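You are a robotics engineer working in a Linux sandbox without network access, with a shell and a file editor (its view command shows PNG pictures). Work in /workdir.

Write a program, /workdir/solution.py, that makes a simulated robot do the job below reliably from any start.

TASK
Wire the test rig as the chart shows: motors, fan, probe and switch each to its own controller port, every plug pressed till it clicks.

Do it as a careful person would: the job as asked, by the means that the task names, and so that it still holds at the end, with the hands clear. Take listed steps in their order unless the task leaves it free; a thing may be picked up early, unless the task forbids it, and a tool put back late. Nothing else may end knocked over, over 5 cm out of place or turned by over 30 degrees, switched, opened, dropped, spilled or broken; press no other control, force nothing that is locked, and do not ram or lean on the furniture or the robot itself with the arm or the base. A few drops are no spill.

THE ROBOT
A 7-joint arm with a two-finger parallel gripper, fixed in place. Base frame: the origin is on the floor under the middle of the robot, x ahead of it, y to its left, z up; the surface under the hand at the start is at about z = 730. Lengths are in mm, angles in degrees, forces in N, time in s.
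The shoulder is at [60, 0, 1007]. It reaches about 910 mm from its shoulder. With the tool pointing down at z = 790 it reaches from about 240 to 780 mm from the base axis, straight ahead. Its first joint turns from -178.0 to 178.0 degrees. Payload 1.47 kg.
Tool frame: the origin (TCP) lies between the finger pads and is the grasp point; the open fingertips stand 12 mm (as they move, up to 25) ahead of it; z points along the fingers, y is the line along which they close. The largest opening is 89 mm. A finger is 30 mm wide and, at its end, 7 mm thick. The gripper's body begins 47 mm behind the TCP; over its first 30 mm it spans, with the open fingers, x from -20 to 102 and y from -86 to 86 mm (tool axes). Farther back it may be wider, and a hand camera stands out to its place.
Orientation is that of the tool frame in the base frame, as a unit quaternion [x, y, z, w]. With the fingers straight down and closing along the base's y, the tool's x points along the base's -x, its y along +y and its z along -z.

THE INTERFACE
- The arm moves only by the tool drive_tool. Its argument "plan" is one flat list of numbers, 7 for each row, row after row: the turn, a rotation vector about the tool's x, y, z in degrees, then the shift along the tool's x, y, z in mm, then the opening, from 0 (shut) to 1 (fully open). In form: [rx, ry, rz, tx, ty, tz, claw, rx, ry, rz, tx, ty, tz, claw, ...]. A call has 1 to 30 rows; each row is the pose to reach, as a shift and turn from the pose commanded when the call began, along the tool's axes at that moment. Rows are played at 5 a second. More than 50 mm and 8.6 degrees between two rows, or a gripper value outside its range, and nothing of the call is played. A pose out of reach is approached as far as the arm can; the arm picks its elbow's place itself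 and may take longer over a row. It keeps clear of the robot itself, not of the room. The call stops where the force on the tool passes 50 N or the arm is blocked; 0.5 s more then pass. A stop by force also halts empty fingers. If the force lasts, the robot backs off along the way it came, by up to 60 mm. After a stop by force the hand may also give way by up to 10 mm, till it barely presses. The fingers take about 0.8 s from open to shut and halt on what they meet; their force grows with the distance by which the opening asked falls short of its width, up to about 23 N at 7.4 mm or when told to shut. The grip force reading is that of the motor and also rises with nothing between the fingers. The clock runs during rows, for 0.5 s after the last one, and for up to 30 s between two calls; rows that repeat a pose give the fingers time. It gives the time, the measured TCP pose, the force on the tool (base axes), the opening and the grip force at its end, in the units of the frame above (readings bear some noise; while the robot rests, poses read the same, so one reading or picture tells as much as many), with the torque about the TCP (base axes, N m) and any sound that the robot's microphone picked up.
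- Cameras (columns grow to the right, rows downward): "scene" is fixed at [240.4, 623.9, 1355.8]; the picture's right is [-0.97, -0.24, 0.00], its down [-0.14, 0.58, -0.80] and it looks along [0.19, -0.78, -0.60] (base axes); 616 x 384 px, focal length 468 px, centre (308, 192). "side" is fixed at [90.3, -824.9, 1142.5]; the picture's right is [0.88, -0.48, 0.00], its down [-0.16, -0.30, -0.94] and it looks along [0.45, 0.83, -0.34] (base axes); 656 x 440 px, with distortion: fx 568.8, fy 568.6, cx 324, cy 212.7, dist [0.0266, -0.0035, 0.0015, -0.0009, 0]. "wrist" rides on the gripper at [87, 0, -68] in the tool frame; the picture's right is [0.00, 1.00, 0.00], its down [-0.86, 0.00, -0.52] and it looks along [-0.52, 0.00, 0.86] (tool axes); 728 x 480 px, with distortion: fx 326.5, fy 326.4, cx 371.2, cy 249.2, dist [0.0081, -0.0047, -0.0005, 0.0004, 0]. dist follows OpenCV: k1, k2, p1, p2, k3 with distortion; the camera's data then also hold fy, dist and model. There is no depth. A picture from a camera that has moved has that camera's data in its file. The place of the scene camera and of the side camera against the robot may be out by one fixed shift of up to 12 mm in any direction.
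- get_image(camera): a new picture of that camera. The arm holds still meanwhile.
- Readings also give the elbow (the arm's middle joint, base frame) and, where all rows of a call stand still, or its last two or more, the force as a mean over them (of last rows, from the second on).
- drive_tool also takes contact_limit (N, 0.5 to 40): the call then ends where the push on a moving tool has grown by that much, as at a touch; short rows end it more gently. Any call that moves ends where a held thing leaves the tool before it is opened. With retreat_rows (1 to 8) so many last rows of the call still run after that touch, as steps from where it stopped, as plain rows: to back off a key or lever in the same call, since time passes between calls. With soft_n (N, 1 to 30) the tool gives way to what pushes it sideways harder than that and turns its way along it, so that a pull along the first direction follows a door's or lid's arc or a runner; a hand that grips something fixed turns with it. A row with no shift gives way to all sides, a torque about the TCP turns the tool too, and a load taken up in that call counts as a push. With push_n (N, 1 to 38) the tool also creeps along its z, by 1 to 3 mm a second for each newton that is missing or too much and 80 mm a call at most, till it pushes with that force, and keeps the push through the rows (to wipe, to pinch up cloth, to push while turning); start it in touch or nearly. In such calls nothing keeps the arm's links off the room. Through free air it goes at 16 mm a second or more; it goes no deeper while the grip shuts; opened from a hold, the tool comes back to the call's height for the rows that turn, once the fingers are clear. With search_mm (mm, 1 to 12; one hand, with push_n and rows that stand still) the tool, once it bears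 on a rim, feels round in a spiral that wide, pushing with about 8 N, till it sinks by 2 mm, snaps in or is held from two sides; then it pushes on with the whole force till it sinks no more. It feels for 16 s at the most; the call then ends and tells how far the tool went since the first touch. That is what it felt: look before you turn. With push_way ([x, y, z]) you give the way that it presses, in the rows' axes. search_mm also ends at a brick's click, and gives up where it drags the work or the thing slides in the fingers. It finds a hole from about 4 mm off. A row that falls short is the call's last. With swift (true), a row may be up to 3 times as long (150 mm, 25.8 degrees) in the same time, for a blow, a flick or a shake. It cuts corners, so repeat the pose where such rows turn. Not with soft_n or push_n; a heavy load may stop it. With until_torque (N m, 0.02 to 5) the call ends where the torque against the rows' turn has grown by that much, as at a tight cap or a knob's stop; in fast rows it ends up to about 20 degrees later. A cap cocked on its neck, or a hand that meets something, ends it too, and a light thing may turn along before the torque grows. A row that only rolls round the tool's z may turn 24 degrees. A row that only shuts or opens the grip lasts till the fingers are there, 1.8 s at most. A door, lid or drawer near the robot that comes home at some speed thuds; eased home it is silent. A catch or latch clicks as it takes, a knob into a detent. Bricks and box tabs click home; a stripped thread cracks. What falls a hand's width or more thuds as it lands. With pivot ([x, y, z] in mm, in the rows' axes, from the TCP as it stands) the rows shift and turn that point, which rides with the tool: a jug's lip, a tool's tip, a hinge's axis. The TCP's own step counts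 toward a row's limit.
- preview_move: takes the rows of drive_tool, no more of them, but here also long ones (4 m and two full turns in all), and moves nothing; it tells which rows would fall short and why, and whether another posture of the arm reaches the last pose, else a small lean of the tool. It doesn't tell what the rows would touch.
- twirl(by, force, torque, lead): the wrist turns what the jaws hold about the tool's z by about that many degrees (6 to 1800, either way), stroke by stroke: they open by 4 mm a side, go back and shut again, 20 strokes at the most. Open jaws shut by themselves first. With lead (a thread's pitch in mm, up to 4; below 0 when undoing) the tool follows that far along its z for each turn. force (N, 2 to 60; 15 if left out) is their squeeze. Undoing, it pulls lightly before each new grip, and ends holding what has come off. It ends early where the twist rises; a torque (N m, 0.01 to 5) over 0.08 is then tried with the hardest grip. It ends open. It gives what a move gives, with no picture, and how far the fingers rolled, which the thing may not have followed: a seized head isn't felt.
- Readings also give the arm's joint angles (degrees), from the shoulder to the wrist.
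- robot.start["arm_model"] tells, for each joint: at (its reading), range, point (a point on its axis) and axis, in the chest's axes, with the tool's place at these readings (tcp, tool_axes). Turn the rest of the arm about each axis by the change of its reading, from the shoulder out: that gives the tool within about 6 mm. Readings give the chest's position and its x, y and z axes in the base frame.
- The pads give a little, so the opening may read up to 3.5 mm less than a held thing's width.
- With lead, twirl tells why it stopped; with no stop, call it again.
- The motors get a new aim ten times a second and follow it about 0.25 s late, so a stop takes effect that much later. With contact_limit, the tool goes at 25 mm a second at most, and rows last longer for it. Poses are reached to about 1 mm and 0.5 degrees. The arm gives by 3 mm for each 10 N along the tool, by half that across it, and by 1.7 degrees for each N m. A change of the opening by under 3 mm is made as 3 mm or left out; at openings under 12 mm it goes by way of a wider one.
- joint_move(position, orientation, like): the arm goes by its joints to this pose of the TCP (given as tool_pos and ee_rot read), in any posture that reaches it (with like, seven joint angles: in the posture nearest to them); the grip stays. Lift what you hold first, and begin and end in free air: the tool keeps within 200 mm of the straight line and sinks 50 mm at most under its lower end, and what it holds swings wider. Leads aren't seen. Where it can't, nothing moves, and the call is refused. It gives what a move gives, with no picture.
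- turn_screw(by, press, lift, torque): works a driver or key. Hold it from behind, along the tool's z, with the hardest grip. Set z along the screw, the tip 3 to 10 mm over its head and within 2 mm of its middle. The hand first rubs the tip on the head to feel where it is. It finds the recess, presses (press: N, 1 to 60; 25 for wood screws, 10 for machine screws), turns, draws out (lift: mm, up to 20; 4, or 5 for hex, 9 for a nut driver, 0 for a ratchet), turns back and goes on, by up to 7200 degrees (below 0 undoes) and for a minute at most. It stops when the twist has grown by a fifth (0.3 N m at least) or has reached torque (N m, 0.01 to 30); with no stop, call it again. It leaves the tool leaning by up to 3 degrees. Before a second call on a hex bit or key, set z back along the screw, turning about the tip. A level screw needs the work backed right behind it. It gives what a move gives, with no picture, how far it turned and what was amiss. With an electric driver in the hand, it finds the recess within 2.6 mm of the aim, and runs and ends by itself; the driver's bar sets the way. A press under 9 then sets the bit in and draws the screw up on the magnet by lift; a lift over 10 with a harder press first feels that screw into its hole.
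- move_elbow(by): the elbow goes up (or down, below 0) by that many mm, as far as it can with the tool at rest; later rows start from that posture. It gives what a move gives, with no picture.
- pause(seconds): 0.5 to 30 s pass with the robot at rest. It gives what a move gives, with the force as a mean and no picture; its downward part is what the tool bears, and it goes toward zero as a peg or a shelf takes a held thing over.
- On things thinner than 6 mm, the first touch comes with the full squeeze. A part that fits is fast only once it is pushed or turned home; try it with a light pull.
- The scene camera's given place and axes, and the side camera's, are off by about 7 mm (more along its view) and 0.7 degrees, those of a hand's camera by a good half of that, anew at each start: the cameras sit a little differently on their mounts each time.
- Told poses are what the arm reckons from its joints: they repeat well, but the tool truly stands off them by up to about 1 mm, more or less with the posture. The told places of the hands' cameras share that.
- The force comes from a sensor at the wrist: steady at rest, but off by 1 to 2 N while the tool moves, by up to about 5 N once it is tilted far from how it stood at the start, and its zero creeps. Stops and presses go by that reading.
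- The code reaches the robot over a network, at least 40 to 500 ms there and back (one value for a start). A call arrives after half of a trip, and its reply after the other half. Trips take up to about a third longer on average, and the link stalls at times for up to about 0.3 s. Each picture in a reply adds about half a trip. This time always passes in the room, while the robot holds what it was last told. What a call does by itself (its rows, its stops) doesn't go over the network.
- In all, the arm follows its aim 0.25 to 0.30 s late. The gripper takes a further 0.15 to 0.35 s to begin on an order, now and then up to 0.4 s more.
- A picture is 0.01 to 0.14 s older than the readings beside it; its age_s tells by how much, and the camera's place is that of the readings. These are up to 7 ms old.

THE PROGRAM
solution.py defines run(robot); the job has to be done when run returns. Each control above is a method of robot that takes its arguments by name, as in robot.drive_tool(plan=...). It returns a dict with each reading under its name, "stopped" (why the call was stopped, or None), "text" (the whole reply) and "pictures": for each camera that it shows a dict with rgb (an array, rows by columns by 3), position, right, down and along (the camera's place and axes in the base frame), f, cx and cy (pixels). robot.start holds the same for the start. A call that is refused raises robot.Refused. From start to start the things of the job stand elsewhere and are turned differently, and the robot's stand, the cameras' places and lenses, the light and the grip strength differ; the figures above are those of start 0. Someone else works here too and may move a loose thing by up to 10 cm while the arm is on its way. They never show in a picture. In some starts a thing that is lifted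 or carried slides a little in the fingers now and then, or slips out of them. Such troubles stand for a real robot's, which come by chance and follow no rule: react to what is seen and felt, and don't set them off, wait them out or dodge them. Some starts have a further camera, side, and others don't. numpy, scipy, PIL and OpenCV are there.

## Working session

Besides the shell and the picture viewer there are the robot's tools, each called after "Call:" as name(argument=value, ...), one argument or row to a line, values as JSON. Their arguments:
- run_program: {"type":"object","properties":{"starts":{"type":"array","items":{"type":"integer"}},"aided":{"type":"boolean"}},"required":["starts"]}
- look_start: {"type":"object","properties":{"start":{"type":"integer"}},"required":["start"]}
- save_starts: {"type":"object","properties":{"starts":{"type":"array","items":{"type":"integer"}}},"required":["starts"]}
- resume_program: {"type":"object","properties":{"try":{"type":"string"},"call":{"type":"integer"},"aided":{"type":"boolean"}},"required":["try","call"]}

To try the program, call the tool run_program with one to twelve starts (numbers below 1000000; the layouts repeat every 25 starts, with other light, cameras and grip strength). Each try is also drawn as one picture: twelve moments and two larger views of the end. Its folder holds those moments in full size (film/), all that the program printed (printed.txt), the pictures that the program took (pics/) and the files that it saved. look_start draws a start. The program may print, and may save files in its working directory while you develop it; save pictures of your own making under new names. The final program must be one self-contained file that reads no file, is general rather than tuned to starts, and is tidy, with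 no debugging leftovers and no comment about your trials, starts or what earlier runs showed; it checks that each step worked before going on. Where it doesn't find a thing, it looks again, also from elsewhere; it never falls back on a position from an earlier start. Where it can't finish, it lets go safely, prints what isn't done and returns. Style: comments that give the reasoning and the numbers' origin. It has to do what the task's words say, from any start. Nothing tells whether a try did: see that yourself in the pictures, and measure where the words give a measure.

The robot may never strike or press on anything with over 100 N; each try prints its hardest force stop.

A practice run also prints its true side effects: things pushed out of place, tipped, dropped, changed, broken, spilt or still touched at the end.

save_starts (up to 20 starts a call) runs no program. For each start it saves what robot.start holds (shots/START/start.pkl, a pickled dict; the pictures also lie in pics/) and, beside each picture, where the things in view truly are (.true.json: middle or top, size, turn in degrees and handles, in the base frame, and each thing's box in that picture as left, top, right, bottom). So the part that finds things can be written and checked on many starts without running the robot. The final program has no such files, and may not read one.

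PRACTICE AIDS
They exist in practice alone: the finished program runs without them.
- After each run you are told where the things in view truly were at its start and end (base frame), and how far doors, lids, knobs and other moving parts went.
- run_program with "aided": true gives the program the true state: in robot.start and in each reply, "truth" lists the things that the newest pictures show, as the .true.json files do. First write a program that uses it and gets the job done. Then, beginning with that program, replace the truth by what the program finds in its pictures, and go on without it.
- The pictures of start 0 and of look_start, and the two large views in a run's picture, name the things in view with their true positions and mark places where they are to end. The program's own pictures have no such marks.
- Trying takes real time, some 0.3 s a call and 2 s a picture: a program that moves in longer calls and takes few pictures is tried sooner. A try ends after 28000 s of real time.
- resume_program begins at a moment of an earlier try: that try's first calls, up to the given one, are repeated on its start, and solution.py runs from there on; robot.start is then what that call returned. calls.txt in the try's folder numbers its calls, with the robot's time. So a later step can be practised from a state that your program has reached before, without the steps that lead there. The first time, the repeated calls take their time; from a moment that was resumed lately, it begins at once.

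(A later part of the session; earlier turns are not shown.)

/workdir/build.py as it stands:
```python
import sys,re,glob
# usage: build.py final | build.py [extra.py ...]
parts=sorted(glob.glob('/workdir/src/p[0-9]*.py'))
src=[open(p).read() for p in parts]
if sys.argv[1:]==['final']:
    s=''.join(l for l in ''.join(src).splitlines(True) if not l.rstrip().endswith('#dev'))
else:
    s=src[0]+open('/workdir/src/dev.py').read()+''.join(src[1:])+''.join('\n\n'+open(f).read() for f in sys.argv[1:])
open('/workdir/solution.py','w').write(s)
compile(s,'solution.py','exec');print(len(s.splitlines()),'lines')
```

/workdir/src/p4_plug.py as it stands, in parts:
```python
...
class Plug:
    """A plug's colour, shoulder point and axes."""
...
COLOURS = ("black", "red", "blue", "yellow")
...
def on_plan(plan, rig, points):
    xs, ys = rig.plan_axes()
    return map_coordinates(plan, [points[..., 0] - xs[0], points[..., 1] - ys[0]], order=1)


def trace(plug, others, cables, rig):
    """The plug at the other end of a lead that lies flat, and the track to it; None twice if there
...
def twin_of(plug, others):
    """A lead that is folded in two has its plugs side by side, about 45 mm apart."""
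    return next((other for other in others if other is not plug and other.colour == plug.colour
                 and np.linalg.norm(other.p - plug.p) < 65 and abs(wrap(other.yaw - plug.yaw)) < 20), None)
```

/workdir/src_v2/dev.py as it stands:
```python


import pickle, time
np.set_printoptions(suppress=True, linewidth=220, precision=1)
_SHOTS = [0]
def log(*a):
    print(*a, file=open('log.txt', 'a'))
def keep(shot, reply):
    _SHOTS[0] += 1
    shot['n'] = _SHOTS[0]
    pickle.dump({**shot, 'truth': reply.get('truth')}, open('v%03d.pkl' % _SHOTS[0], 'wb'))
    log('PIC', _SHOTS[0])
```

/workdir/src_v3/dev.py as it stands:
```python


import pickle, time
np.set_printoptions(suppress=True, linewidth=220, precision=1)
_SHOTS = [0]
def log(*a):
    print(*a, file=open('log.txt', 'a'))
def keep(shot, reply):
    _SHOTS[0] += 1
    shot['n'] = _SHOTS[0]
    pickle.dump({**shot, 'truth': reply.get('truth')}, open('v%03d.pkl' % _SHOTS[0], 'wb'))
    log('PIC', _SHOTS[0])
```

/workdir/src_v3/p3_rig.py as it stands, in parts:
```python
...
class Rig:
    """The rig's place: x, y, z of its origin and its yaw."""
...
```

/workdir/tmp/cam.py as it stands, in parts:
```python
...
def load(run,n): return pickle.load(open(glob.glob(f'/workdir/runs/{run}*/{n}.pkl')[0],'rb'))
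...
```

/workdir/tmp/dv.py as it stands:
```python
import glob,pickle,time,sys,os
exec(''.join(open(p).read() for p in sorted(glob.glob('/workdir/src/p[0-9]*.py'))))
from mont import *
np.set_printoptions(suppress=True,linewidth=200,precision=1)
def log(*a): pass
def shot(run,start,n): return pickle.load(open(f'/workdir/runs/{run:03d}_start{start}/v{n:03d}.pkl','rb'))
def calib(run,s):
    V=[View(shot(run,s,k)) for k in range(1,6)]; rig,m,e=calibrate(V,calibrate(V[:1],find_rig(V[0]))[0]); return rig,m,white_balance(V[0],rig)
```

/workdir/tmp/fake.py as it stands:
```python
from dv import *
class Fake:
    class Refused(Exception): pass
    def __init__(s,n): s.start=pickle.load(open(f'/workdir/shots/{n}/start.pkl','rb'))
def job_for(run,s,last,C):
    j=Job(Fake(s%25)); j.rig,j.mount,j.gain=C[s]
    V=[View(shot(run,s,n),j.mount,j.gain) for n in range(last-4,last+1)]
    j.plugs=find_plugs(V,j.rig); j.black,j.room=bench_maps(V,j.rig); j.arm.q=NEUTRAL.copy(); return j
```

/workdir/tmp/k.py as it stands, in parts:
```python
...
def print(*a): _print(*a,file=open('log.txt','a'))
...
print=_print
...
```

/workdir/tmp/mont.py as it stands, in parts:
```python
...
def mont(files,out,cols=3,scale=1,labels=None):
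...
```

```bash
cd /workdir && sed -n 272,355p src/p7_job.py; cat tmp/cases.py; cat tmp/t25.py; ls tmp/first_*
```

```text
        stations += [(out + (end - out) * k / 3, high - TIPS, (k + 1) / 4) for k in range(4)]
        stations += [(far, BENCH_Z + 55, 1), (end, BENCH_Z, 1)]
        return ([(vec(*pinch.p[:2], z), pinch.R) for z in (pinch.p[2] + 110, pinch.p[2], high)]
                + [from_above(vec(*p[:2], z), yaw + about * turned) for p, z, turned in stations])

    # ------------------------------------------------------------ laying a plug out

    def lay_plan(self, plug, options, spots, anchor):
        """The first spot that one of these pinches can bring the plug to: the spot, the
        pinch and its postures."""
        for spot in islice(spots, 15):
            ways = [(self.lay_poses(plug, pinch, spot, anchor), pinch) for pinch in options]
            plans = [(*self.kinematics.postures(poses, self.arm.q, key=1), pinch) for poses, pinch in ways
                     if all(np.hypot(*p[:2]) > 215 for p, _ in poses)]      # clear of the robot's foot
            chain, _, pinch = min(plans, key=lambda plan: plan[1], default=(None, None, None))
            if chain:
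                return spot, pinch, chain
        raise Awkward(f"found no way to lay the {plug.colour} plug out")

    def lead(self, pose, posture):
        """Straight on with a lead in the fingers, feeling for a snag."""
        arm = self.arm
        arm.move(*pose, step=15, contact_limit=5)
        if arm.touched:
            raise Trouble("a lead has snagged")
        if abs(arm.q - posture).max() > 40 or np.linalg.norm(arm.p - pose[0]) > 10:
            arm.swing(posture)

    def lay_out(self, plug, spots, anchor, failures):
        """Take the plug from above, lay it on one of the spots, and return about how it lies."""
        arm, scatter = self.arm, max(0, 0.7 * failures - 0.4)
        options = self.pinches(plug, scatter)
        # A pinch on the cable may catch another one with it, so it is not the first choice.
        if not options or (max(pinch.along for pinch in options) < -15 and (failures + (abs(plug.dip) > 10)) % 2 == 0):
            drawn = self.draw_off(plug)
            if drawn:
                return drawn
        if not options:
            raise Trouble(f"the fingers cannot get at the {plug.colour} plug")
        spot, planned, chain = self.lay_plan(plug, options, spots, anchor)
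        log("LAY", plug, self.rig.local(plug.middle), "along", planned.along, "op", planned.opening, "->", round(spot.yaw), self.rig.local(spot.middle))  #dev

        def pinch_at(found):
            if np.linalg.norm(found.p - plug.p) < 1.5:
                return planned
            for pinch in self.pinches(found, scatter):
                if pinch.R[:, 0] @ planned.R[:, 0] > 0:
                    return pinch
            raise Awkward(f"the {plug.colour} plug has moved out of the fingers' way")

        self.plugs = self.others(plug)
        found = self.approach(plug, chain[0], lambda found: (pinch_at(found).p, pinch_at(found).R), 35)
        pinch = pinch_at(found)
        arm.grip(pinch.opening)
        arm.move(pinch.p + 18 * UP, pinch.R, step=6, contact_limit=6, hold=1)
        arm.move(pinch.p - UP, pinch.R, step=2, contact_limit=3)
        arm.grip(0)
        log("  pinched along", pinch.along, "op", pinch.opening, "high %.1f" % (arm.p - pinch.p)[2], "width", arm.opening)  #dev
        if not holding(arm) or arm.opening > 19:
            raise Awkward(f"the fingers missed the {plug.colour} plug")
        *way, far, place = self.lay_poses(plug, pinch, spot, anchor)[2:]
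        self.spots.append(spot.p)
        for pose, posture in zip(way, chain[2:]):
            self.lead(pose, posture)
        if anchor:
            # The leads keep their bends and spring back into them, unless pulled straight.
            arm.move(*far, step=3, contact_limit=2.5)
            log("  pulled", round(np.hypot(*(arm.p - self.rig.world(anchor))[:2]) - pinch.along), arm.force)  #dev
        if not holding(arm):
            raise Trouble(f"the {plug.colour} plug slipped from the fingers")
        arm.move(place[0] + 25 * UP, place[1], step=12, contact_limit=6)
        arm.move(place[0] + UP, place[1], step=3, contact_limit=3)
        arm.grip(GRASP_OPENING)
        arm.shift(110 * UP, step=20)
        return spot

    def draw_off(self, plug):
        """No finger fits between the plug and a wall: the shut fingers press on it and draw
        it away. Returns about how it lies then, or None if they cannot get at it."""
        arm, boxes = self.arm, self.boxes(plug)
        top = plug.middle + (BODY_WIDTH if plug.on_side else BODY_HEIGHT) / 2 * UP
        for length, offset, side, flip in product((70, 30), (11, 15), (90, -90), (0, 180)):
            away = heading(plug.yaw + side)
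            p, R = from_above(top + offset * away, plug.yaw + side + flip)
from t25 import *
P=re.compile(r'<(\w+) \[(.*?)\] y(\S+) d(\S+) r(\S+) s\S+>')
def parse(l):
    m=P.search(l); return Plug(m[1],np.array(m[2].split(),float),plug_axes(int(m[3]),int(m[4]),int(m[5]))).slid(8)
def cases(run,starts):
    """every inspected plug with the state at the time"""
    out=[]
    for s in starts:
        L=open(f'/workdir/runs/{run:03d}_start{s}/log.txt').read().splitlines(); seen=[]; filled=[]; name=None; last=0; t=0
        for i,l in enumerate(L):
            if l.startswith('   t'): t=int(l.split()[0][1:]) if l[4].isdigit() else t
            if l.startswith('PIC '): pic=int(l[4:])
            if l.startswith('WIRE'): name=' '.join(l.split()[1:3])
            if l.startswith('SEATED'): filled=filled+[eval(l[7:l.index(')')+1])]
            if l.startswith('SEEN'):
                seen=[]; k=i+1; last=pic; n=12 if l.split()[1]!='0' else 5
                while k<len(L) and L[k].startswith('  plug'): seen.append(parse(L[k])); k+=1
            if l.startswith('  INSPECT'):
                plug=parse(l); _,port,dev=WIRING[name]
                socket,anchor=(dev,port) if port in filled else (port,dev if dev in filled else None)
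                if not any(c['s']==s and c['socket']==socket and np.linalg.norm(c['plug'].p-plug.p)<8 for c in out):
                    out.append(dict(s=s,t=t,plug=plug,seen=[o for o in seen if np.linalg.norm(o.p-plug.p)>15],filled=filled,socket=socket,anchor=anchor,next=L[i+1].split()[0],last=last,n=n,run=run))
    return out
def job_of(c,maps=False):
    j=Job(Fake(c['s']%25)); j.rig,j.mount,j.gain=cal(c['run'],c['s']); j.filled=list(c['filled']); j.plugs=c['seen']; j.arm.q=NEUTRAL.copy()
    if maps:
        f=f"/workdir/tmp/maps_{c['run']}_{c['s']}_{c['last']}.pkl"
        if not os.path.exists(f):
            V=[View(shot(c['run'],c['s'],k),j.mount,j.gain) for k in range(c['last']-c['n']+1,c['last']+1)]; pickle.dump([m.astype(np.float16) for m in bench_maps(V,j.rig)],open(f,'wb'))
        j.black,j.room=(m.astype(np.float32) for m in pickle.load(open(f,'rb')))
    return j
from dv import *
from fake import Fake
from multiprocessing import Pool
def calib6(run,s):
    V=[View(shot(run,s,k)) for k in range(1,7)]; rig,m,e=calibrate(V,calibrate(V[:1],find_rig(V[0]))[0]); return rig,m,white_balance(V[0],rig)
def _c(a):
    r,m,g=calib6(*a); return np.r_[r.origin,r.yaw],m,g
def cal(run,s):
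    f=f'/workdir/tmp/cal_{run}_{s}.pkl'
    if not os.path.exists(f): pickle.dump(_c((run,s)),open(f,'wb'))
    r,m,g=pickle.load(open(f,'rb')); return Rig(*r),m,g
def overviews(run,s):
    L=open(f'/workdir/runs/{run:03d}_start{s}/log.txt').read().splitlines(); out=[];last=0;filled=[];first=0
    for l in L:
        if l.startswith('PIC '): last=int(l.split()[1])
        if l.startswith('SEATED'): filled=filled+[eval(l[7:l.index(')')+1])]
        if l.startswith('SEEN'): out.append((last,filled,l[5:]))
    return out
def job_for(run,s,last,n=5):
    filled=[o[1] for o in overviews(run,s) if o[0]==last][0]
    j=Job(Fake(s%25)); j.rig,j.mount,j.gain=cal(run,s); j.filled=list(filled)
    V=[View(shot(run,s,k),j.mount,j.gain) for k in range(last-n+1,last+1)]
    xs,ys=j.rig.plan_axes()
    j.plugs=find_plugs(V,j.rig,filled,xs[:-110],ys,740,False); j.cables,j.room=bench_maps(V,j.rig); j.arm.q=NEUTRAL.copy(); j.V=V; return j
if __name__=='__main__':
    for s,last,colour,name in ((14,52,'yellow','end switch'),(14,205,'red','cooling fan')):
        j=job_for(21,s,last); print(j.rig.origin)
        _,anchor,socket=WIRING[name]
        plug=j.loose(colour)[0]; print(plug,j.rig.local(plug.middle))
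        op=j.pinches(plug,0); print(len(op))
        j.spots=[]
        sp=list(j.free_spots(plug,socket,anchor)); print('spots',len(sp),[(j.rig.local(p.middle)[:2].round(),round(p.yaw)) for p in sp[:8]])
        g=Grip(heel_range(socket)[1],False); seat=g.seat_pose(j.rig,socket,180)
        print('clear',clearance(j.rig,*seat,obstacles(j.rig,j.filled),g.width), j.kinematics.postures([seat],NEUTRAL))
tmp/first_1.pkl
tmp/first_10.pkl
tmp/first_11.pkl
tmp/first_12.pkl
tmp/first_13.pkl
tmp/first_14.pkl
tmp/first_15.pkl
tmp/first_16.pkl
tmp/first_17.pkl
tmp/first_18.pkl
tmp/first_19.pkl
tmp/first_2.pkl
tmp/first_20.pkl
tmp/first_21.pkl
tmp/first_22.pkl
tmp/first_23.pkl
tmp/first_24.pkl
tmp/first_3.pkl
tmp/first_4.pkl
tmp/first_6.pkl
tmp/first_7.pkl
tmp/first_8.pkl
```

```bash
cd /workdir && cat src/p1_base.py src/p2_arm.py src/p6_insert.py
```

```text
import re
from itertools import accumulate, islice, product

import cv2
import numpy as np
from scipy.ndimage import gaussian_filter, map_coordinates
from scipy.optimize import least_squares
from scipy.spatial.transform import Rotation

# ---------------------------------------------------------------- geometry

UP = np.array([0.0, 0.0, 1.0])


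def vec(*values):
    return np.array(values, float)


def unit(v):
    return v / np.linalg.norm(v)


def heading(degrees):
    """Level unit vector, turned from the base's x."""
    return vec(np.cos(np.radians(degrees)), np.sin(np.radians(degrees)), 0)


def bearing(v):
    return np.degrees(np.arctan2(v[1], v[0]))


def wrap(degrees):
    return (degrees + 180) % 360 - 180


def turn(rotvec):
    """Rotation matrix of a rotation vector in degrees."""
    return cv2.Rodrigues(np.radians(np.array(rotvec, float)))[0]


def turn_of(R):
    return Rotation.from_matrix(R).as_rotvec(degrees=True)


def plug_axes(yaw, dip=0.0, roll=0.0):
    """Axes (nose, side, top) of a plug that heads to yaw with its nose dipped."""
    return turn([0, 0, yaw]) @ turn([0, dip, 0]) @ turn([roll, 0, 0])


def hand_axes(axes, lean):
    """Tool axes for a grip on a plug's sides. With lean 0 the fingers point at
    its top face, with 90 along its nose; the camera is on the side of the top."""
    c, s = np.cos(np.radians(lean)), np.sin(np.radians(lean))
    return axes @ np.array([[c, 0, s], [0, -1, 0], [s, 0, -c]])


# ------------------------------------------------- the things (measured, mm)

# Rig frame: origin on the bench under the middle of the controller's row of
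# ports, x toward the devices, y along the row. Sizes were triangulated from
# hand-camera pictures.
BENCH_Z = 730.0
PLATE_TOP, CONTROLLER_TOP = 12.0, 38.0
NOSE_WIDTH = {"black": 12.0, "red": 7.0, "blue": 9.5, "yellow": 9.5}

# The chart: device -> lead colour, controller port, device socket (mouths).
WIRING = {
    "extruder motor": ("black", (0, 16, 40), (122, 140, 62)),    # port EXTR
    "cooling fan": ("red", (0, -16, 40), (122, 84, 34)),         # port FAN
    "bed motor": ("black", (0, 80, 40), (122, 28, 62)),          # port BED
    "height probe": ("blue", (0, -80, 40), (122, -28, 34)),      # port PROBE
    "gantry motor": ("black", (0, 48, 40), (122, -84, 62)),      # port GANTRY
    "end switch": ("yellow", (0, -48, 40), (122, -140, 34)),     # port STOP
}

# Plug frame: origin in the middle of the shoulder, x along the nose.
BODY_LENGTH, BODY_WIDTH, BODY_HEIGHT, NOSE_LENGTH = 16.0, 14.0, 10.0, 7.0
LEAD_LENGTH = 400.0


# The hand: tool frame.
FULL_OPENING = 89.0
CAMERA = vec(87, 0, -68)


# ---------------------------------------------------------------- the arm

class Trouble(Exception):
    """A step did not work; the job tries again from a fresh look."""


class Awkward(Trouble):
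    """A plug cannot be gripped as it lies."""


class Kinematics:
    """The arm's joints. Postures are chosen here, because a chain of straight moves
    would wind the wrist up against its limits. q is a posture or a stack of them."""

    def __init__(self, start):
        model = start["arm_model"]
        chest, axes = vec(*start["chest position"]), np.array(start["chest axes"], float)
        points = np.vstack([model["point"], model["tcp"]]) @ axes + chest
        self.zero, self.base, self.links = np.array(model["at"], float), points[0], np.diff(points, axis=0)
        self.axes = np.array([unit(a) for a in model["axis"] @ axes])
        self.crosses = np.cross(np.eye(3), self.axes[:, None])      # as matrices, for Rodrigues' formula
        self.R = Rotation.from_matrix((model["tool_axes"] @ axes).T).as_matrix()
        self.low, self.high = np.array(model["range"], float).T + [[4], [-4]]
        # Elbow and wrist stay bent one way, and short of where the robot stops to spare itself.
        self.low[[3, 5]], self.high[[1, 3, 5]] = (8, 10), (85, 176, 140)

    def forward(self, q):
        """TCP, tool axes, and a point and the direction of each joint's axis."""
        angle = np.radians(q - self.zero)[..., None, None]
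        turns = np.eye(3) + np.sin(angle) * self.crosses + (1 - np.cos(angle)) * (self.crosses @ self.crosses)
        frames = np.stack(list(accumulate(np.moveaxis(turns, -3, 0), np.matmul)), -3)
        links, axes = ((frames @ local[..., None])[..., 0] for local in (self.links, self.axes))
        ends = self.base + links.cumsum(-2)
        return ends[..., 6, :], frames[..., 6, :, :] @ self.R, ends - links, axes

    def off_centre(self, q):
        return (2 * q - self.low - self.high) / (self.high - self.low)

    def inverse(self, p, R, q, rounds):
        """Postures for a pose near each of q, and which were found. Spare freedom shuns the limits."""
        i, j = [1, 2, 0], [2, 0, 1]
        for k in range(rounds):
            tcp, now, points, axes = self.forward(q)
            left, levers = R @ now.swapaxes(1, 2), (tcp[:, None] - points) / 300
            axis = (left[:, j, i] - left[:, i, j]) / 2
            sine = np.linalg.norm(axis, axis=1) + 1e-9
            angle = np.arctan2(sine, (left.trace(0, 1, 2) - 1) / 2)
            error = np.hstack([(p - tcp) / 300, axis * (angle / sine)[:, None]])[..., None]
            J = np.dstack([axes[..., i] * levers[..., j] - axes[..., j] * levers[..., i], axes]).swapaxes(1, 2)
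            pull = -0.3 * self.off_centre(q) ** 5 * (k < rounds - 6)
            for _ in range(2):      # the second time without the joints that run into a limit
                inverse = J.swapaxes(1, 2) @ np.linalg.inv(J @ J.swapaxes(1, 2) + 1e-4 * np.eye(6))
                step = (inverse @ (error - J @ pull[..., None]))[..., 0] + pull
                free = ~np.where(step < 0, q <= self.low, q >= self.high)
                if free.all():
                    break
                J, pull = J * free[:, None], pull * free
            q = np.clip(q + np.degrees(step / np.maximum(1, abs(step).max(1, keepdims=True) / 0.4)), self.low, self.high)
        return q, np.linalg.norm(error, axis=(1, 2)) < 0.003

    def strain(self, q):
        """Small for a posture with room in every joint and the elbow high and in line."""
        first, second, third = np.moveaxis(q, -1, 0)[:3]
        low = np.maximum(0, BENCH_Z + 300 - self.forward(q)[2][..., 3, 2]) / 50
        # The robot refuses joint moves that end with the elbow far back on the left, or far out to one side.
        refused = np.maximum(0, -25 - second) / 15 * (third > 10) + np.clip((abs(first) - 85) / 10, 0, 1) * (second > 30)
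        return (self.off_centre(q) ** 6).sum(-1) + (third / 150) ** 2 + low + refused

    def extend(self, chains, poses):
        """The chains of postures, led on through the poses; those that break are dropped."""
        for pose in poses:
            if len(chains):
                q, found = self.inverse(*pose, chains[:, -1], 20)
                chains = np.hstack([chains, q[:, None]])[found]
        # Where a pose needs quite another posture, the change begins at the poses before it.
        for k in range(-2, -len(poses) - 1, -1) if len(chains) else ():
            sudden = abs(chains[:, k + 1] - chains[:, k]).max(1) > 45
            if sudden.any():
                q, found = self.inverse(*poses[k], (chains[:, k - 1] + 2 * chains[:, k + 1]) / 3, 12)
                chains[sudden & found, k] = q[sudden & found]
        # Between two postures the tool must stay near the straight line.
        tcp, midway = self.forward(chains)[0], self.forward((chains[:, 1:] + chains[:, :-1]) / 2)[0]
        stray = np.linalg.norm(midway - (tcp[:, 1:] + tcp[:, :-1]) / 2, axis=2).max(1, initial=0)
        return chains[(stray < 45) & (abs(np.diff(chains, axis=1)).max((1, 2), initial=0) < 110)]

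    def follow(self, poses, q):
        """The unbroken chain of postures that leads on from q through the poses, or None."""
        return next((list(chain[1:]) for chain in self.extend(q[None, None], poses)), None)

    def postures(self, poses, now, key=0):
        """The least strained chain of postures through the poses, solved outward
        from the one numbered key, and its cost; None and infinity if there is none."""
        az = bearing(poses[key][0])
        seeds = [now, vec(az, 0, 0, 120, 0, 60, 0)]
        for s in (1, -1):
            seeds += [vec(az, 20, 0, 120, -s * 90, 70, s * 150),
                      vec(az + s * 50, 50, -s * 50, 120, -s * 30, 60, s * 140),
                      vec(az - s * 40, 50, s * 50, 100, -s * 50, 120, s * 160)]
        q, found = self.inverse(*poses[key], np.array(seeds), 36)
        chains = self.extend(self.extend(q[found, None], poses[:key][::-1])[:, ::-1], poses[key + 1:])
        costs = self.strain(chains).max(1) + abs(chains[:, 0] - now).max(1) / 600
        return (list(chains[costs.argmin()]), costs.min()) if (costs < 4.5).any() else (None, np.inf)


class Arm:
    """Moves in base coordinates, and the newest readings."""

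    def __init__(self, robot):
        self.robot = robot
        self.kinematics = Kinematics(robot.start)
        self.sounds = []
        self.note(robot.start)
        self.claw = min(1.0, self.opening / FULL_OPENING)

    def note(self, reply):
        self.p = vec(*reply["tool_pos"])
        self.R = Rotation.from_quat(reply["ee_rot"]).as_matrix()
        self.q = vec(*reply["joint angles"])
        self.force = vec(*reply["contact_force"])
        self.opening = reply["opening"]
        self.stopped = reply.get("stopped")
        self.touched = "force" in (self.stopped or "")
        self.time = reply["time"]
        self.sounds += re.findall(r"snap|pop", str(reply.get("heard")))
        log("   t%.0f" % reply["time"], self.p, "F", self.force, "op", self.opening, "q", self.q.round().astype(int), reply.get("heard") or "", (self.stopped or "")[:50])  #dev

    def shift(self, by, turned=(0, 0, 0), step=30.0, hold=0, **options):
        """Straight move in rows of at most step mm and 7 degrees. False if stopped."""
        whole = np.r_[self.R.T @ turned, self.R.T @ by]
        rows = max(1, int(np.ceil(max(np.linalg.norm(by) / step, np.linalg.norm(turned) / 7))))
        rows = min(rows, 30 - hold)
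        plan = [[*(whole * min(k + 1, rows) / rows), self.claw] for k in range(rows + hold)]
        self.note(self.robot.drive_tool(plan=np.ravel(plan).tolist(), **options))
        return not self.stopped

    def move(self, p, R=None, **options):
        """Measured from where the tool is, so each move also takes out the last one's error."""
        return self.shift(p - self.p, turn_of((self.R if R is None else R) @ self.R.T), **options)

    def grip(self, opening):
        if opening / FULL_OPENING != self.claw:
            self.claw = opening / FULL_OPENING
            self.shift(np.zeros(3), hold=3)

    def swing(self, q):
        """By the joints to the posture q. If that is refused, the tool follows
        the same way in straight pieces, which ends near that posture too."""
        p, R = self.kinematics.forward(q)[:2]
        try:
            self.note(self.robot.joint_move(position=p.tolist(), like=q.tolist(),
                                            orientation=Rotation.from_matrix(R).as_quat().tolist()))
        except self.robot.Refused:
            log("refused", q)  #dev
            start, pieces = self.q, int(abs(q - self.q).max() / 35) + 1
            for k in range(1, pieces + 1):
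                self.move(*self.kinematics.forward(start + (q - start) * k / pieces)[:2], step=20)
                if self.stopped:
                    break
        if self.stopped:
            raise Trouble("the arm met something on its way")

    def pass_through(self, poses):
        """By the joints through all of these poses but the last, which is only prepared for."""
        chain = None
        for k, pose in enumerate(poses[:-1]):
            chain = chain or self.kinematics.follow(poses[k:], self.q)
            if chain:
                self.swing(chain[0])
                chain = chain[1:] if abs(self.q - chain[0]).max() < 15 else None
            elif not self.move(*pose, step=15):
                raise Trouble("the arm met something on its way")

    def picture(self):
        reply = self.robot.get_image(camera="wrist")
        shot = {**reply["pictures"]["wrist"], "tcp": self.p, "tool": self.R, "opening": self.opening}
        keep(shot, reply)  #dev
        return shot


# ---------------------------------------------------------------- into a socket

# Tries at a socket, in mm toward the camera and across. The mouth takes an error of
# 1 mm; along the camera's line of sight the plug's place is the less certain.
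PECKS = [(0, 0), (-1.5, 0), (1.5, 0), (-3, 0), (0, 1.3), (0, -1.3), (3, 0), (-4.5, 0),
         (-1.5, 1.3), (-1.5, -1.3), (1.5, 1.3), (1.5, -1.3), (4.5, 0), (-6, 0)]
ON_RIM = (0, 3.2)
TOUCH, PUSH = 5.0, 19.0     # N; a plug clicks at about 14 and slides in the fingers at about 22


class Insertion:
    """Feeling a held plug into its socket. A hard push on the rim would turn it in the
    fingers, so it first touches lightly: the mouth lets it 1.2 mm deeper than the rim."""

    def __init__(self, arm, seat, R):
        self.arm, self.seat, self.R = arm, seat, R
        self.heard = len(arm.sounds)
        self.line, self.rest = seat, arm.force[2]

    def clicked(self):
        return self.arm.sounds[self.heard:][-1:] == ["snap"]

    def depth(self):
        """Of the nose under the rim."""
        return NOSE_LENGTH - (self.arm.p[2] - self.seat[2])

    def beside(self, toward, across):
        _, side, top = (self.R @ GRIP_AXES).T
        return self.seat + toward * top + across * side

    def back_off(self, depth):
        for _ in range(4):
            if self.depth() > depth + 0.8 and not self.clicked():
                self.arm.move(vec(*self.line[:2], self.arm.p[2] + self.depth() - depth), self.R, step=3)

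    def sink(self, force, step):
        """Down till the push is that hard. The tool is steered back onto the line at
        every step, because the arm drifts sideways under load."""
        arm = self.arm
        for _ in range(14):
            if self.clicked() or arm.force[2] - self.rest > force or self.depth() > NOSE_LENGTH + 3:
                break
            arm.move(vec(*(self.line + 0.3 * (arm.p - self.line))[:2], arm.p[2] - step), self.R, hold=1)
            log("   press", (arm.p - self.line)[:2], "depth %.1f push %.1f" % (self.depth(), arm.force[2] - self.rest), arm.sounds[self.heard:])  #dev
        return self.depth()

    def touch(self, offset, start):
        """The depth at which the nose bears on something, so far beside the seat."""
        self.back_off(start)
        self.line = self.beside(*offset)
        for _ in range(3):
            if not self.clicked():
                self.arm.move(self.line + (NOSE_LENGTH - start) * UP, self.R, hold=1)
            if np.linalg.norm((self.arm.p - self.line)[:2]) < 0.5:
                break
        depth = self.sink(TOUCH, 1.5)
        log("  touch", offset, "depth %.1f push %.1f" % (depth, self.arm.force[2] - self.rest))  #dev
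        return depth

    def wipe(self, way):
        """A cable lies on the mouth: the nose pushes it off, just over the rim."""
        log("  WIPE", way)  #dev
        self.back_off(-8)
        for offset, height, step in ((way, 8, 5), (way, 1, 2), (-way, 1, 3), (-way, 8, 5)):
            self.line = self.beside(*offset)
            self.arm.move(self.line + (NOSE_LENGTH + height) * UP, self.R, step=step, contact_limit=3)

    def push(self, rim):
        """The nose has found the mouth. If the plug goes far in without a click, it has
        slid till the fingers stand on the socket, and they take it again higher up."""
        arm, depth = self.arm, self.sink(PUSH, 2)
        if depth > rim + 2:
            self.sink(PUSH + 7, 2)      # it is in, and the socket keeps it straight
        if depth > rim + 3 and self.depth() > rim + 5 and not self.clicked():
            log("  REGRIP")  #dev
            arm.shift(0.3 * (arm.force[2] - self.rest) * UP)    # the arm gives 0.3 mm per N
            arm.grip(max(arm.opening, 11) + 1.5)
            arm.shift(3 * UP)
            arm.grip(0)
            self.seat = self.seat + 3 * UP
            self.sink(PUSH + 7, 2)

    def run(self):
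        """True if the plug clicked."""
        wipes, rim, pushes = [vec(-11, 0), vec(0, 9)], None, 0
        for offset in PECKS:
            while rim is None:
                rim = self.touch(ON_RIM, -2.5)
                if rim < -2 and wipes:
                    self.wipe(wipes.pop(0))
                    rim = None
            if not -2 < rim < 3.5 or self.arm.opening < 8 or self.clicked():
                break       # the plug does not sit in the fingers as it did
            if self.touch(offset, rim - 2) > rim + 0.6:
                self.push(rim)
                rim, pushes = None, pushes + 1
            if self.clicked() or pushes == 3:
                break
        self.back_off(-3)
        log("  insertion", self.clicked(), offset, pushes)  #dev
        return self.clicked()
```

```bash
cd /workdir && cat src/p5_room.py; sed -n 1,110p src/p3_rig.py
```

```text
# ---------------------------------------------------------------- room for the hand

def block(xs, ys, zs, spacing=12):
    """Points through a box, at most so far apart."""
    spans = [np.linspace(a, b, int(np.ceil((b - a) / spacing)) + 1) for a, b in (xs, ys, zs)]
    return np.stack(np.meshgrid(*spans), -1).reshape(-1, 3)


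# The hand without its fingers, measured in the room cameras' pictures.
HAND = np.vstack([
    block((-20, 20), (-65, 65), (-93, -47)),        # linkage and body
    block((-59, -36), (-18, 18), (-135, -93)),      # box under the hand
    block((78, 113), (-14, 14), (-90, -64)),        # camera
    block((-42, 42), (-42, 42), (-260, -136))])     # wrist
TIPS = 25.0     # the nearly shut fingers end so far ahead of the TCP
FINGER = block((-15, 15), (0, 7), (-47, TIPS))
GRASP_OPENING = 30.0        # leaves 8 mm beside a plug
NARROW_OPENING = 24.0       # leaves 3 mm beside its diagonal


def obstacles(rig, standing=(), lying=()):
    """Boxes in the rig's frame: x from, x to, y from, y to, top. standing are the
    sockets that hold a plug, lying are loose plugs."""
    boxes = [(-50, 180, -172, 172, PLATE_TOP), (-33, 19, -100, 100, CONTROLLER_TOP), (104, 180, -162, 162, 32),
             (-20, 6, -118, 118, 19),                                    # the controller's ears
             (-400, 400, 345, 900, 45), (-400, 400, -900, -470, 45)]     # other people's things
    boxes += [(104, 165, sy - 21, sy + 21, 54) for _, _, (_, sy, sz) in WIRING.values() if sz > 54]     # motors
    boxes += [(sx - 5, sx + 5, sy - 7, sy + 7, sz + 22) for sx, sy, sz in standing]
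    return boxes + [(x - 8, x + 8, y - 8, y + 8, z + 5) for x, y, z in (rig.local(plug.point(-5, 0, 0)) for plug in lying)]


def height_over(rig, points, boxes, margin=3):
    """How high the points are over what is under them or within the margin beside them."""
    x, y, z = np.moveaxis(rig.local(points), -1, 0)
    floor = np.zeros(x.shape)
    for x0, x1, y0, y1, top in boxes:
        floor = np.maximum(floor, top * ((x > x0 - margin) & (x < x1 + margin) & (y > y0 - margin) & (y < y1 + margin)))
    return z - floor


def clearance(rig, p, R, boxes, opening=GRASP_OPENING, margin=3):
    """Least gap between the hand and the things under it, or the chart."""
    finger = FINGER + vec(0, opening / 2, 0)
    points = p + np.vstack([HAND, finger, finger * vec(1, -1, 1)]) @ R.T
    x, y, z = rig.local(points).T
    # The chart leans back from a foot 200 mm behind the ports; askew, its ends come nearer.
    chart = 200 - 0.2 * np.minimum(abs(y), 280) + 0.35 * z - x
    return min(height_over(rig, points, boxes, margin).min(), np.where((abs(y) < 290) & (z < 330), chart, np.inf).min())


def headroom(rig, p, R):
    """Margin for quick moves: 50 mm from anything solid. The leads arch up to 220 mm
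    over the rig, but they yield, so that counts less."""
    x, y, z = rig.local(p + np.vstack([HAND[::3], FINGER]) @ R.T).T
    return min((z - 220 * ((x > -50) & (abs(y) < 200))).min() / 3, clearance(rig, p, R, obstacles(rig)) - 50)


def view_pose(target, distance, yaw, lean):
    """Tool pose that shows the target in the middle of the part of the picture which
    the fingers leave free. With lean 19 the camera is right above it."""
    R = hand_axes(plug_axes(yaw), lean)
    return target - R @ (CAMERA + distance * vec(-np.sin(np.radians(19)), 0, np.cos(np.radians(19)))), R


# A plug lies flat but goes in nose down, so one grip has to serve both. The hand
# leans 62 degrees when it picks, which lets the box under it clear the rig's plate,
# and then stands 28 degrees from upright, which keeps the camera off the rig.
LEAN = 62.0
HEEL = vec(-15, 0, TIPS)    # the finger's corner that is lowest at the pick
HEEL_GAP = 0.6              # between that corner and the bench as the fingers shut
GRIP_AXES = hand_axes(np.eye(3), LEAN).T        # a held plug's nose, side and top in the tool's frame


def is_port(socket):
    return socket[0] == 0


def heel_range(socket):
    """How far behind a plug's shoulder the heels may be: least, best, most. The fingers'
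    other corner is 14 mm further ahead and must stay off the controller, whose rims stand
    2 mm high; the devices' sockets stand free. The body ends 16 mm behind the shoulder."""
    return (12.6, 13.5, 14.6) if is_port(socket) else (9.3, 11.5, 14.0)


class Grip:
    """How a plug sits in the fingers: the heels are so far behind its shoulder, and by gap
    over the face that it lay on."""

    def __init__(self, behind, on_side, gap=HEEL_GAP):
        self.behind, self.on_side, self.gap = behind, on_side, gap
        self.width, self.height = (BODY_HEIGHT, BODY_WIDTH) if on_side else (BODY_WIDTH, BODY_HEIGHT)
        self.shoulder = HEEL + GRIP_AXES @ vec(behind, 0, self.height / 2 - gap)

    def measured(self, view, reach):
        """The grip that the view shows, within reach mm of this one; None if no plug shows."""
        p, R = view.picture["tcp"], view.picture["tool"]
        nose, side, top = (R @ GRIP_AXES).T
        shift = band_place(view, p + R @ self.shoulder + top * self.height / 2, nose, side, reach)
        return None if shift is None else Grip(self.behind + shift, self.on_side, self.gap)

    def facings(self):
        """Where the camera may be from the socket, in degrees from the rig's x: the mouths
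        are long in y, and toward the chart there is no room."""
        return (90, -90) if self.on_side else (180,)

    def seat_pose(self, rig, socket, facing):
        R = plug_axes(rig.yaw + facing, 90) @ GRIP_AXES.T
        return rig.world(socket) - R @ self.shoulder, R


def pick_pose(rig, plug, behind, roll=0.0):
    """The fingers' heels just off the ground, so far behind the plug's shoulder."""
    R = hand_axes(plug_axes(plug.yaw, 0, roll), LEAN)
    heel = plug.p - behind * heading(plug.yaw)
    raised = HEEL_GAP + (NARROW_OPENING / 2 + 7) * abs(np.sin(np.radians(roll)))
    return vec(heel[0], heel[1], rig.support(plug.middle) + raised) - R @ HEEL, R


def lift_of(rig, plug):
    """How far its cable holds the part that the fingers take off the ground."""
    return plug.point(-12, 0, 0)[2] - rig.support(plug.middle) - (BODY_WIDTH if plug.on_side else BODY_HEIGHT) / 2


def from_above(tips, yaw, dip=0.0):
    """Tool pose with the fingertips at tips and the camera toward yaw. The wrist, 290 mm
    behind them, keeps 305 mm from the base's axis, so near the robot the hand leans outward."""
    lean = np.degrees(np.arcsin(np.clip((305 - np.hypot(*tips[:2])) / 290, 0, 0.35)))
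    R = turn(lean * heading(bearing(tips) + 90)) @ hand_axes(plug_axes(yaw, dip), 0)
    return tips - TIPS * R[:, 2], R


class Pinch:
    """A grip from above, so far along a plug from its middle: on its body where there
    is room beside that, else on its nose or on the cable behind it."""

    def __init__(self, p, R, opening, along):
        self.p, self.R, self.opening, self.along = p, R, opening, along

    def flipped(self):
        return Pinch(self.p, self.R @ turn([0, 0, 180]), self.opening, self.along)


def pinches(rig, plug, boxes, scatter):
    """The pinches that fit around a plug, best first. scatter stirs up their order."""
    stations = np.arange(-50, 15.0, 2)
    on_cable, on_body = np.maximum(0, -14 - stations), abs(stations) <= BODY_LENGTH / 2
    across = (BODY_WIDTH * abs(plug.axes[2, 2]) + BODY_HEIGHT * abs(plug.axes[2, 1])) / 2
    # Behind its thick end the cable may bend away or sag, down to the ground.
    half = np.select([on_body, stations > 0], [max(across, 5), 6], 2.5 + 0.22 * on_cable)
    line = plug.middle + np.outer(stations, plug.axes[:, 0])
    line[:, 2] = np.maximum(line[:, 2] - 0.3 * on_cable, rig.support(line) + 1.75)
    along, aside = np.mgrid[-36:19:3, -6:7:2].reshape(2, -1)
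    by_body = abs(along) <= 15
    noise, options = np.random.default_rng(int(100 * scatter)), []
    for tilt, skew, opening in product({0, np.clip(plug.dip, -20, 40) * (abs(plug.dip) > 8)}, (0, -20, 20), (30, 24, 18, 13)):
        R = from_above(plug.middle, plug.yaw + skew, tilt)[1]
        if np.hypot(*(plug.middle - 290 * R[:, 2])[:2]) < 280:
            continue
        tips = plug.middle + np.outer(along, plug.axes[:, 0]) + np.outer(aside, R[:, 1])
        # On the body the tips stay 4 mm off the ground, so that other cables pass under them.
        tips[:, 2] = np.where(by_body, np.maximum(tips[:, 2] - 6, rig.support(plug.middle) + 3.8), tips[:, 2] - 14)
        swept = tips[:, None] + block((-15, 15), (-opening / 2 - 7, opening / 2 + 7), (0, 0), 6) @ R.T
        tight, roomy = (np.minimum(height_over(rig, swept, boxes, margin).min(1), 0) for margin in (1.5, 4))
        tips[:, 2] -= tight
        x, y, z = np.moveaxis((line - tips[:, None]) @ R, -1, 0)
        gap = np.where(abs(x) < 17, opening / 2 - abs(y) - half, np.inf).min(1)
        # How deep the best held 6 mm of the lead lie between the pads.
        bite = np.sort(np.where(abs(x) < 14, 3 * on_body - z, -np.inf), 1)[:, -3]
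        merit = (np.minimum(bite, 4) + np.minimum(gap, 5) + 3 * by_body + 2 * (roomy > tight - 1)
                 - 0.06 * abs(along) - 0.05 * abs(skew) - 0.08 * abs(tilt - plug.dip) - 0.1 * abs(aside))
        merit += scatter * noise.normal(size=len(merit))
        options += [(merit[k], Pinch(tips[k] - TIPS * R[:, 2], R, opening, along[k]))
                    for k in np.flatnonzero((bite > 1.2) & (gap > 1))]
    return [pinch for _, pinch in sorted(options, key=lambda option: -option[0])]


def carry_poses(pick, seat, top):
    """From over the pick to over the seat at the height top: nose down, then about. The
    plug draws near before it rises far, since its lead may be fast at the other end."""
    start, yaw = pick[0] + 45 * UP, bearing(pick[1][:, 2])
    about = wrap(bearing(seat[1][:, 0]) - yaw)
    turns = max(2, int(np.ceil(abs(about) / 50)))
    steps = [(0, 0, 0, 0), (0.08, 0.2, 30, 0), (0.17, 0.35, 60, 0), (0.28, 0.5, 90, 0)]
    steps += [(0.28 + 0.72 * k / turns, min(1, 0.5 + k / turns), 90, about * k / turns) for k in range(1, turns + 1)]
    return [(vec(*(start + (seat[0] - start) * along)[:2], start[2] + (top - start[2]) * up),
             hand_axes(plug_axes(yaw + turned, dip), LEAN)) for along, up, dip, turned in steps]


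# ---------------------------------------------------------------- pictures

class View:
    """A picture with its camera, corrected by the calibrated mount error."""

    def __init__(self, picture, mount=np.zeros(6), gain=np.ones(3)):
        self.picture = picture
        self.rgb = picture["rgb"].astype(np.float32) * gain.astype(np.float32)
        # Only white is light in all three channels; the log cancels shadows.
        self.light = np.log(self.rgb.min(2) + 20)
        self.slopes = [gaussian_filter(self.rgb.min(2), 0.8, order=order) for order in ((0, 1), (1, 0))]
        self.f = vec(picture["f"], picture.get("fy", picture["f"]))
        self.centre = vec(picture["cx"], picture["cy"])
        self.dist = np.array(picture.get("dist", np.zeros(5)), float)
        told = np.c_[picture["right"], picture["down"], picture["along"]]
        self.told = Rotation.from_matrix(told).as_matrix()
        self.set_mount(mount)

    def set_mount(self, mount):
        self.position = self.picture["position"] + self.told @ mount[:3]
        self.R = self.told @ turn(mount[3:])

    def project(self, points):
        q = (points - self.position) @ self.R
        depth = np.maximum(q[..., 2], 1.0)
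        # The lens model only holds near the picture, so far points are clipped.
        x, y = np.clip(q[..., 0] / depth, -2, 2), np.clip(q[..., 1] / depth, -2, 2)
        k1, k2, p1, p2, k3 = self.dist
        r2 = x * x + y * y
        k = 1 + r2 * (k1 + r2 * (k2 + r2 * k3))
        xd = x * k + 2 * p1 * x * y + p2 * (r2 + 2 * x * x)
        yd = y * k + p1 * (r2 + 2 * y * y) + 2 * p2 * x * y
        return np.stack([xd, yd], -1) * self.f + self.centre

    def ray(self, pixel):
        K = np.array([[self.f[0], 0, self.centre[0]], [0, self.f[1], self.centre[1]], [0, 0, 1]])
        x, y = cv2.undistortPoints(np.array(pixel, float).reshape(1, 1, 2), K, self.dist).ravel()
        return unit(self.R @ vec(x, y, 1))

    def at_height(self, pixel, z):
        ray = self.ray(pixel)
        return self.position + ray * (z - self.position[2]) / ray[2]

    def clear(self, uv, margin=6):
        """Pixels inside the picture that the fingers do not hide. Their outline
        was read off pictures; the linkage flares out from row 385 on."""
        u, v = uv[..., 0], uv[..., 1]
        h, w = self.rgb.shape[:2]
        opening = self.picture["opening"]
        aside = abs(u - self.project(self.picture["tcp"])[0])
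        fingers = (v > 272) & (aside > 1.15 * opening - 4) & (aside < 62 + 1.3 * (opening + np.maximum(0, v - 385)))
        return (u > margin) & (u < w - margin) & (v > margin) & (v < h - margin) & ~fingers

    def plan(self, image, xs, ys, z):
        """The image as a plan of the level z: rows follow xs, columns ys."""
        # The map is smooth, so every eighth cell is projected and the rest interpolated.
        X, Y = np.meshgrid(*(c[0] + (c[1] - c[0]) * np.arange(-0.5 - 4, len(c) + 12, 8) for c in (xs, ys)), indexing="ij")
        uv = self.project(np.stack([X, Y, np.full(X.shape, z)], -1)).astype(np.float32)
        uv = cv2.resize(uv, None, fx=8, fy=8)[8:8 + len(xs), 8:8 + len(ys)]
        plan = cv2.remap(image, uv[..., 0], uv[..., 1], cv2.INTER_LINEAR, borderMode=cv2.BORDER_REPLICATE)
        return plan, self.clear(uv, 1)

    def edges(self, points, lighter, face, reach, slide=0):
        """Where edges on a face with that normal lie in the picture, within reach
        pixels: which were found, their pixels and their normals. The whole pattern
        may first slide, so that no single edge locks onto lettering."""
        uv = self.project(points)
        tangent = self.project(points + 0.1 * np.cross(face, lighter)) - uv
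        normal = tangent[:, ::-1] * [1, -1] / (np.linalg.norm(tangent, axis=1)[:, None] + 1e-9)
        normal *= np.sign(((self.project(points + 0.1 * lighter) - uv) * normal).sum(1))[:, None]
        index = np.flatnonzero(self.clear(uv, 4 + slide) & ((points - self.position) @ self.R[:, 2] > 30))
        uv, normal = uv[index], normal[index]

        def slope(at):
            return sample(self.slopes[0], at) * normal[:, 0] + sample(self.slopes[1], at) * normal[:, 1]

        shifts = np.mgrid[-slide:slide + 1, -slide:slide + 1].reshape(2, -1).T
        uv = uv + shifts[slope(uv + shifts[:, None]).sum(1).argmax()]
        steps = np.arange(-reach - 0.5, reach + 0.51, 0.25)
        profile = slope(uv + steps[:, None, None] * normal)
        peak, place = profile.max(0), profile.argmax(0)
        # A parabola through the peak and its neighbours a pixel to either side.
        before, at, after = (slope(uv + (steps[place] + k)[:, None] * normal) for k in (-1, 0, 1))
        offset = steps[place] + np.clip((after - before) / (2 * np.maximum(2 * at - before - after, 1e-6)), -0.5, 0.5)
        good = (place > 0) & (place < len(steps) - 1) & (peak > 5)
        return index[good], (uv + offset[:, None] * normal)[good], normal[good]


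def sample(image, uv):
    shape = uv.shape[:-1] + image.shape[2:]
    if not uv.size:
        return np.zeros(shape)
    flat = np.asarray(uv, np.float32).reshape(-1, uv.shape[-2] if uv.ndim > 2 else 1, 2)
    return cv2.remap(image, flat, None, cv2.INTER_LINEAR, borderMode=cv2.BORDER_REPLICATE).reshape(shape)


def robust_fit(errors, x, scale, rounds):
    """Gauss-Newton steps in which errors well over scale count for little. The last
    len(x) errors are the prior's, which always count."""
    for _ in range(rounds):
        error = errors(x)
        J = np.array([errors(x + 0.01 * step) - error for step in np.eye(len(x))]).T / 0.01
        for k in range(4):
            left = error + J @ change if k else error
            weight = 1 / (1 + (left / max(scale, np.median(abs(left)))) ** 2)
            weight[-len(x):] = 1
            change = -np.linalg.solve(J.T @ (J * weight[:, None]), J.T @ (error * weight))
        x = x + change
```

```bash
cd /workdir/tmp && cat > t53.py <<'E'
from cases import *
for s in range(1,25):
    if not os.path.exists(f'first_{s}.pkl'): continue
    r,P,C,room,im=pickle.load(open(f'first_{s}.pkl','rb')); rig=Rig(*r); P=[Plug(*p) for p in P]; C={k:v.astype(np.float32) for k,v in C.items()}; out=[]
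    for c in COLOURS:
        L=[p for p in P if p.colour==c and (c!='black' or not twin_of(p,P))]
        o,t=trace(L[0],L,C,rig) if L else (None,None)
        if t is None: out.append(c[:3]+'?'); continue
        pts=np.linspace(t[:-1],t[1:],4,endpoint=False); sh={k:on_plan(v,rig,pts) for k,v in C.items()}
        out.append(c[:3]+'%d'%(t[:,0].mean()-rig.origin[0])+''.join(' <%s%.1f'%(k[:3],v) for k in COLOURS for v in [np.maximum(0,sh[k]-sh[c]).sum()] if v>0.2))
    print(s,len(P),' | '.join(out))
mont([pickle.load(open(f'first_{s}.pkl','rb'))[-1] for s in range(13,25)],'a.png',cols=2,scale=1.25)
E
cd .. && python build.py && cd tmp && python t53.py
```

```text
1792 lines
1 11 bla? | red-214 | blu-77 | yel-137
2 12 bla-112 <blu3.5 | red-231 <bla0.5 | blu-100 <bla3.3 <yel5.6 | yel-124 <bla4.6
3 12 bla-125 <yel10.1 | red-209 | blu-81 | yel-127 <bla2.9
4 12 bla-165 | red-213 | blu-107 | yel-132
6 12 bla-179 <red5.1 | red-180 <bla8.8 <yel5.2 | blu-82 | yel-166 <bla0.5
7 12 bla-127 <yel0.3 | red-217 | blu-104 <bla3.3 <yel4.3 | yel-102
8 12 bla-188 <red6.7 | red-141 <bla2.9 <yel6.2 | blu-85 <bla2.7 <red3.1 | yel-142 <red1.8
10 12 bla-180 | red-142 | blu-95 | yel-127
11 12 bla-193 <yel12.1 | red-145 <yel7.5 | blu-78 | yel-169
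12 12 bla-197 <red4.0 | red-181 <bla1.1 | blu-79 | yel-108
13 12 bla-163 | red-212 | blu-111 | yel-116 <bla1.9 <blu3.5
14 12 bla-210 <yel0.5 | red-230 <bla11.6 | blu-97 | yel-188
15 12 bla-194 | red-216 <bla9.9 | blu-95 <bla2.8 <yel5.8 | yel-112
16 12 bla-144 <yel5.4 | red-207 | blu-112 <bla15.3 | yel-132 <bla2.4 <blu4.8
17 12 bla-188 | red-198 | blu-89 | yel-102 <bla3.6 <blu6.7
18 12 bla-160 | red-204 | blu-91 | yel-148
19 12 bla-198 | red-223 | blu? | yel-100 <bla2.1 <blu2.5
20 12 bla-159 | red-211 | blu-76 | yel-137
21 12 bla-163 | red-221 | blu-80 | yel-127
22 12 bla-106 <blu3.7 <yel6.7 | red-205 | blu-81 | yel-140
23 12 bla-174 <yel6.3 | red-194 | blu-83 | yel-173
24 12 bla-154 <yel1.5 | red-210 | blu-75 | yel-127
```

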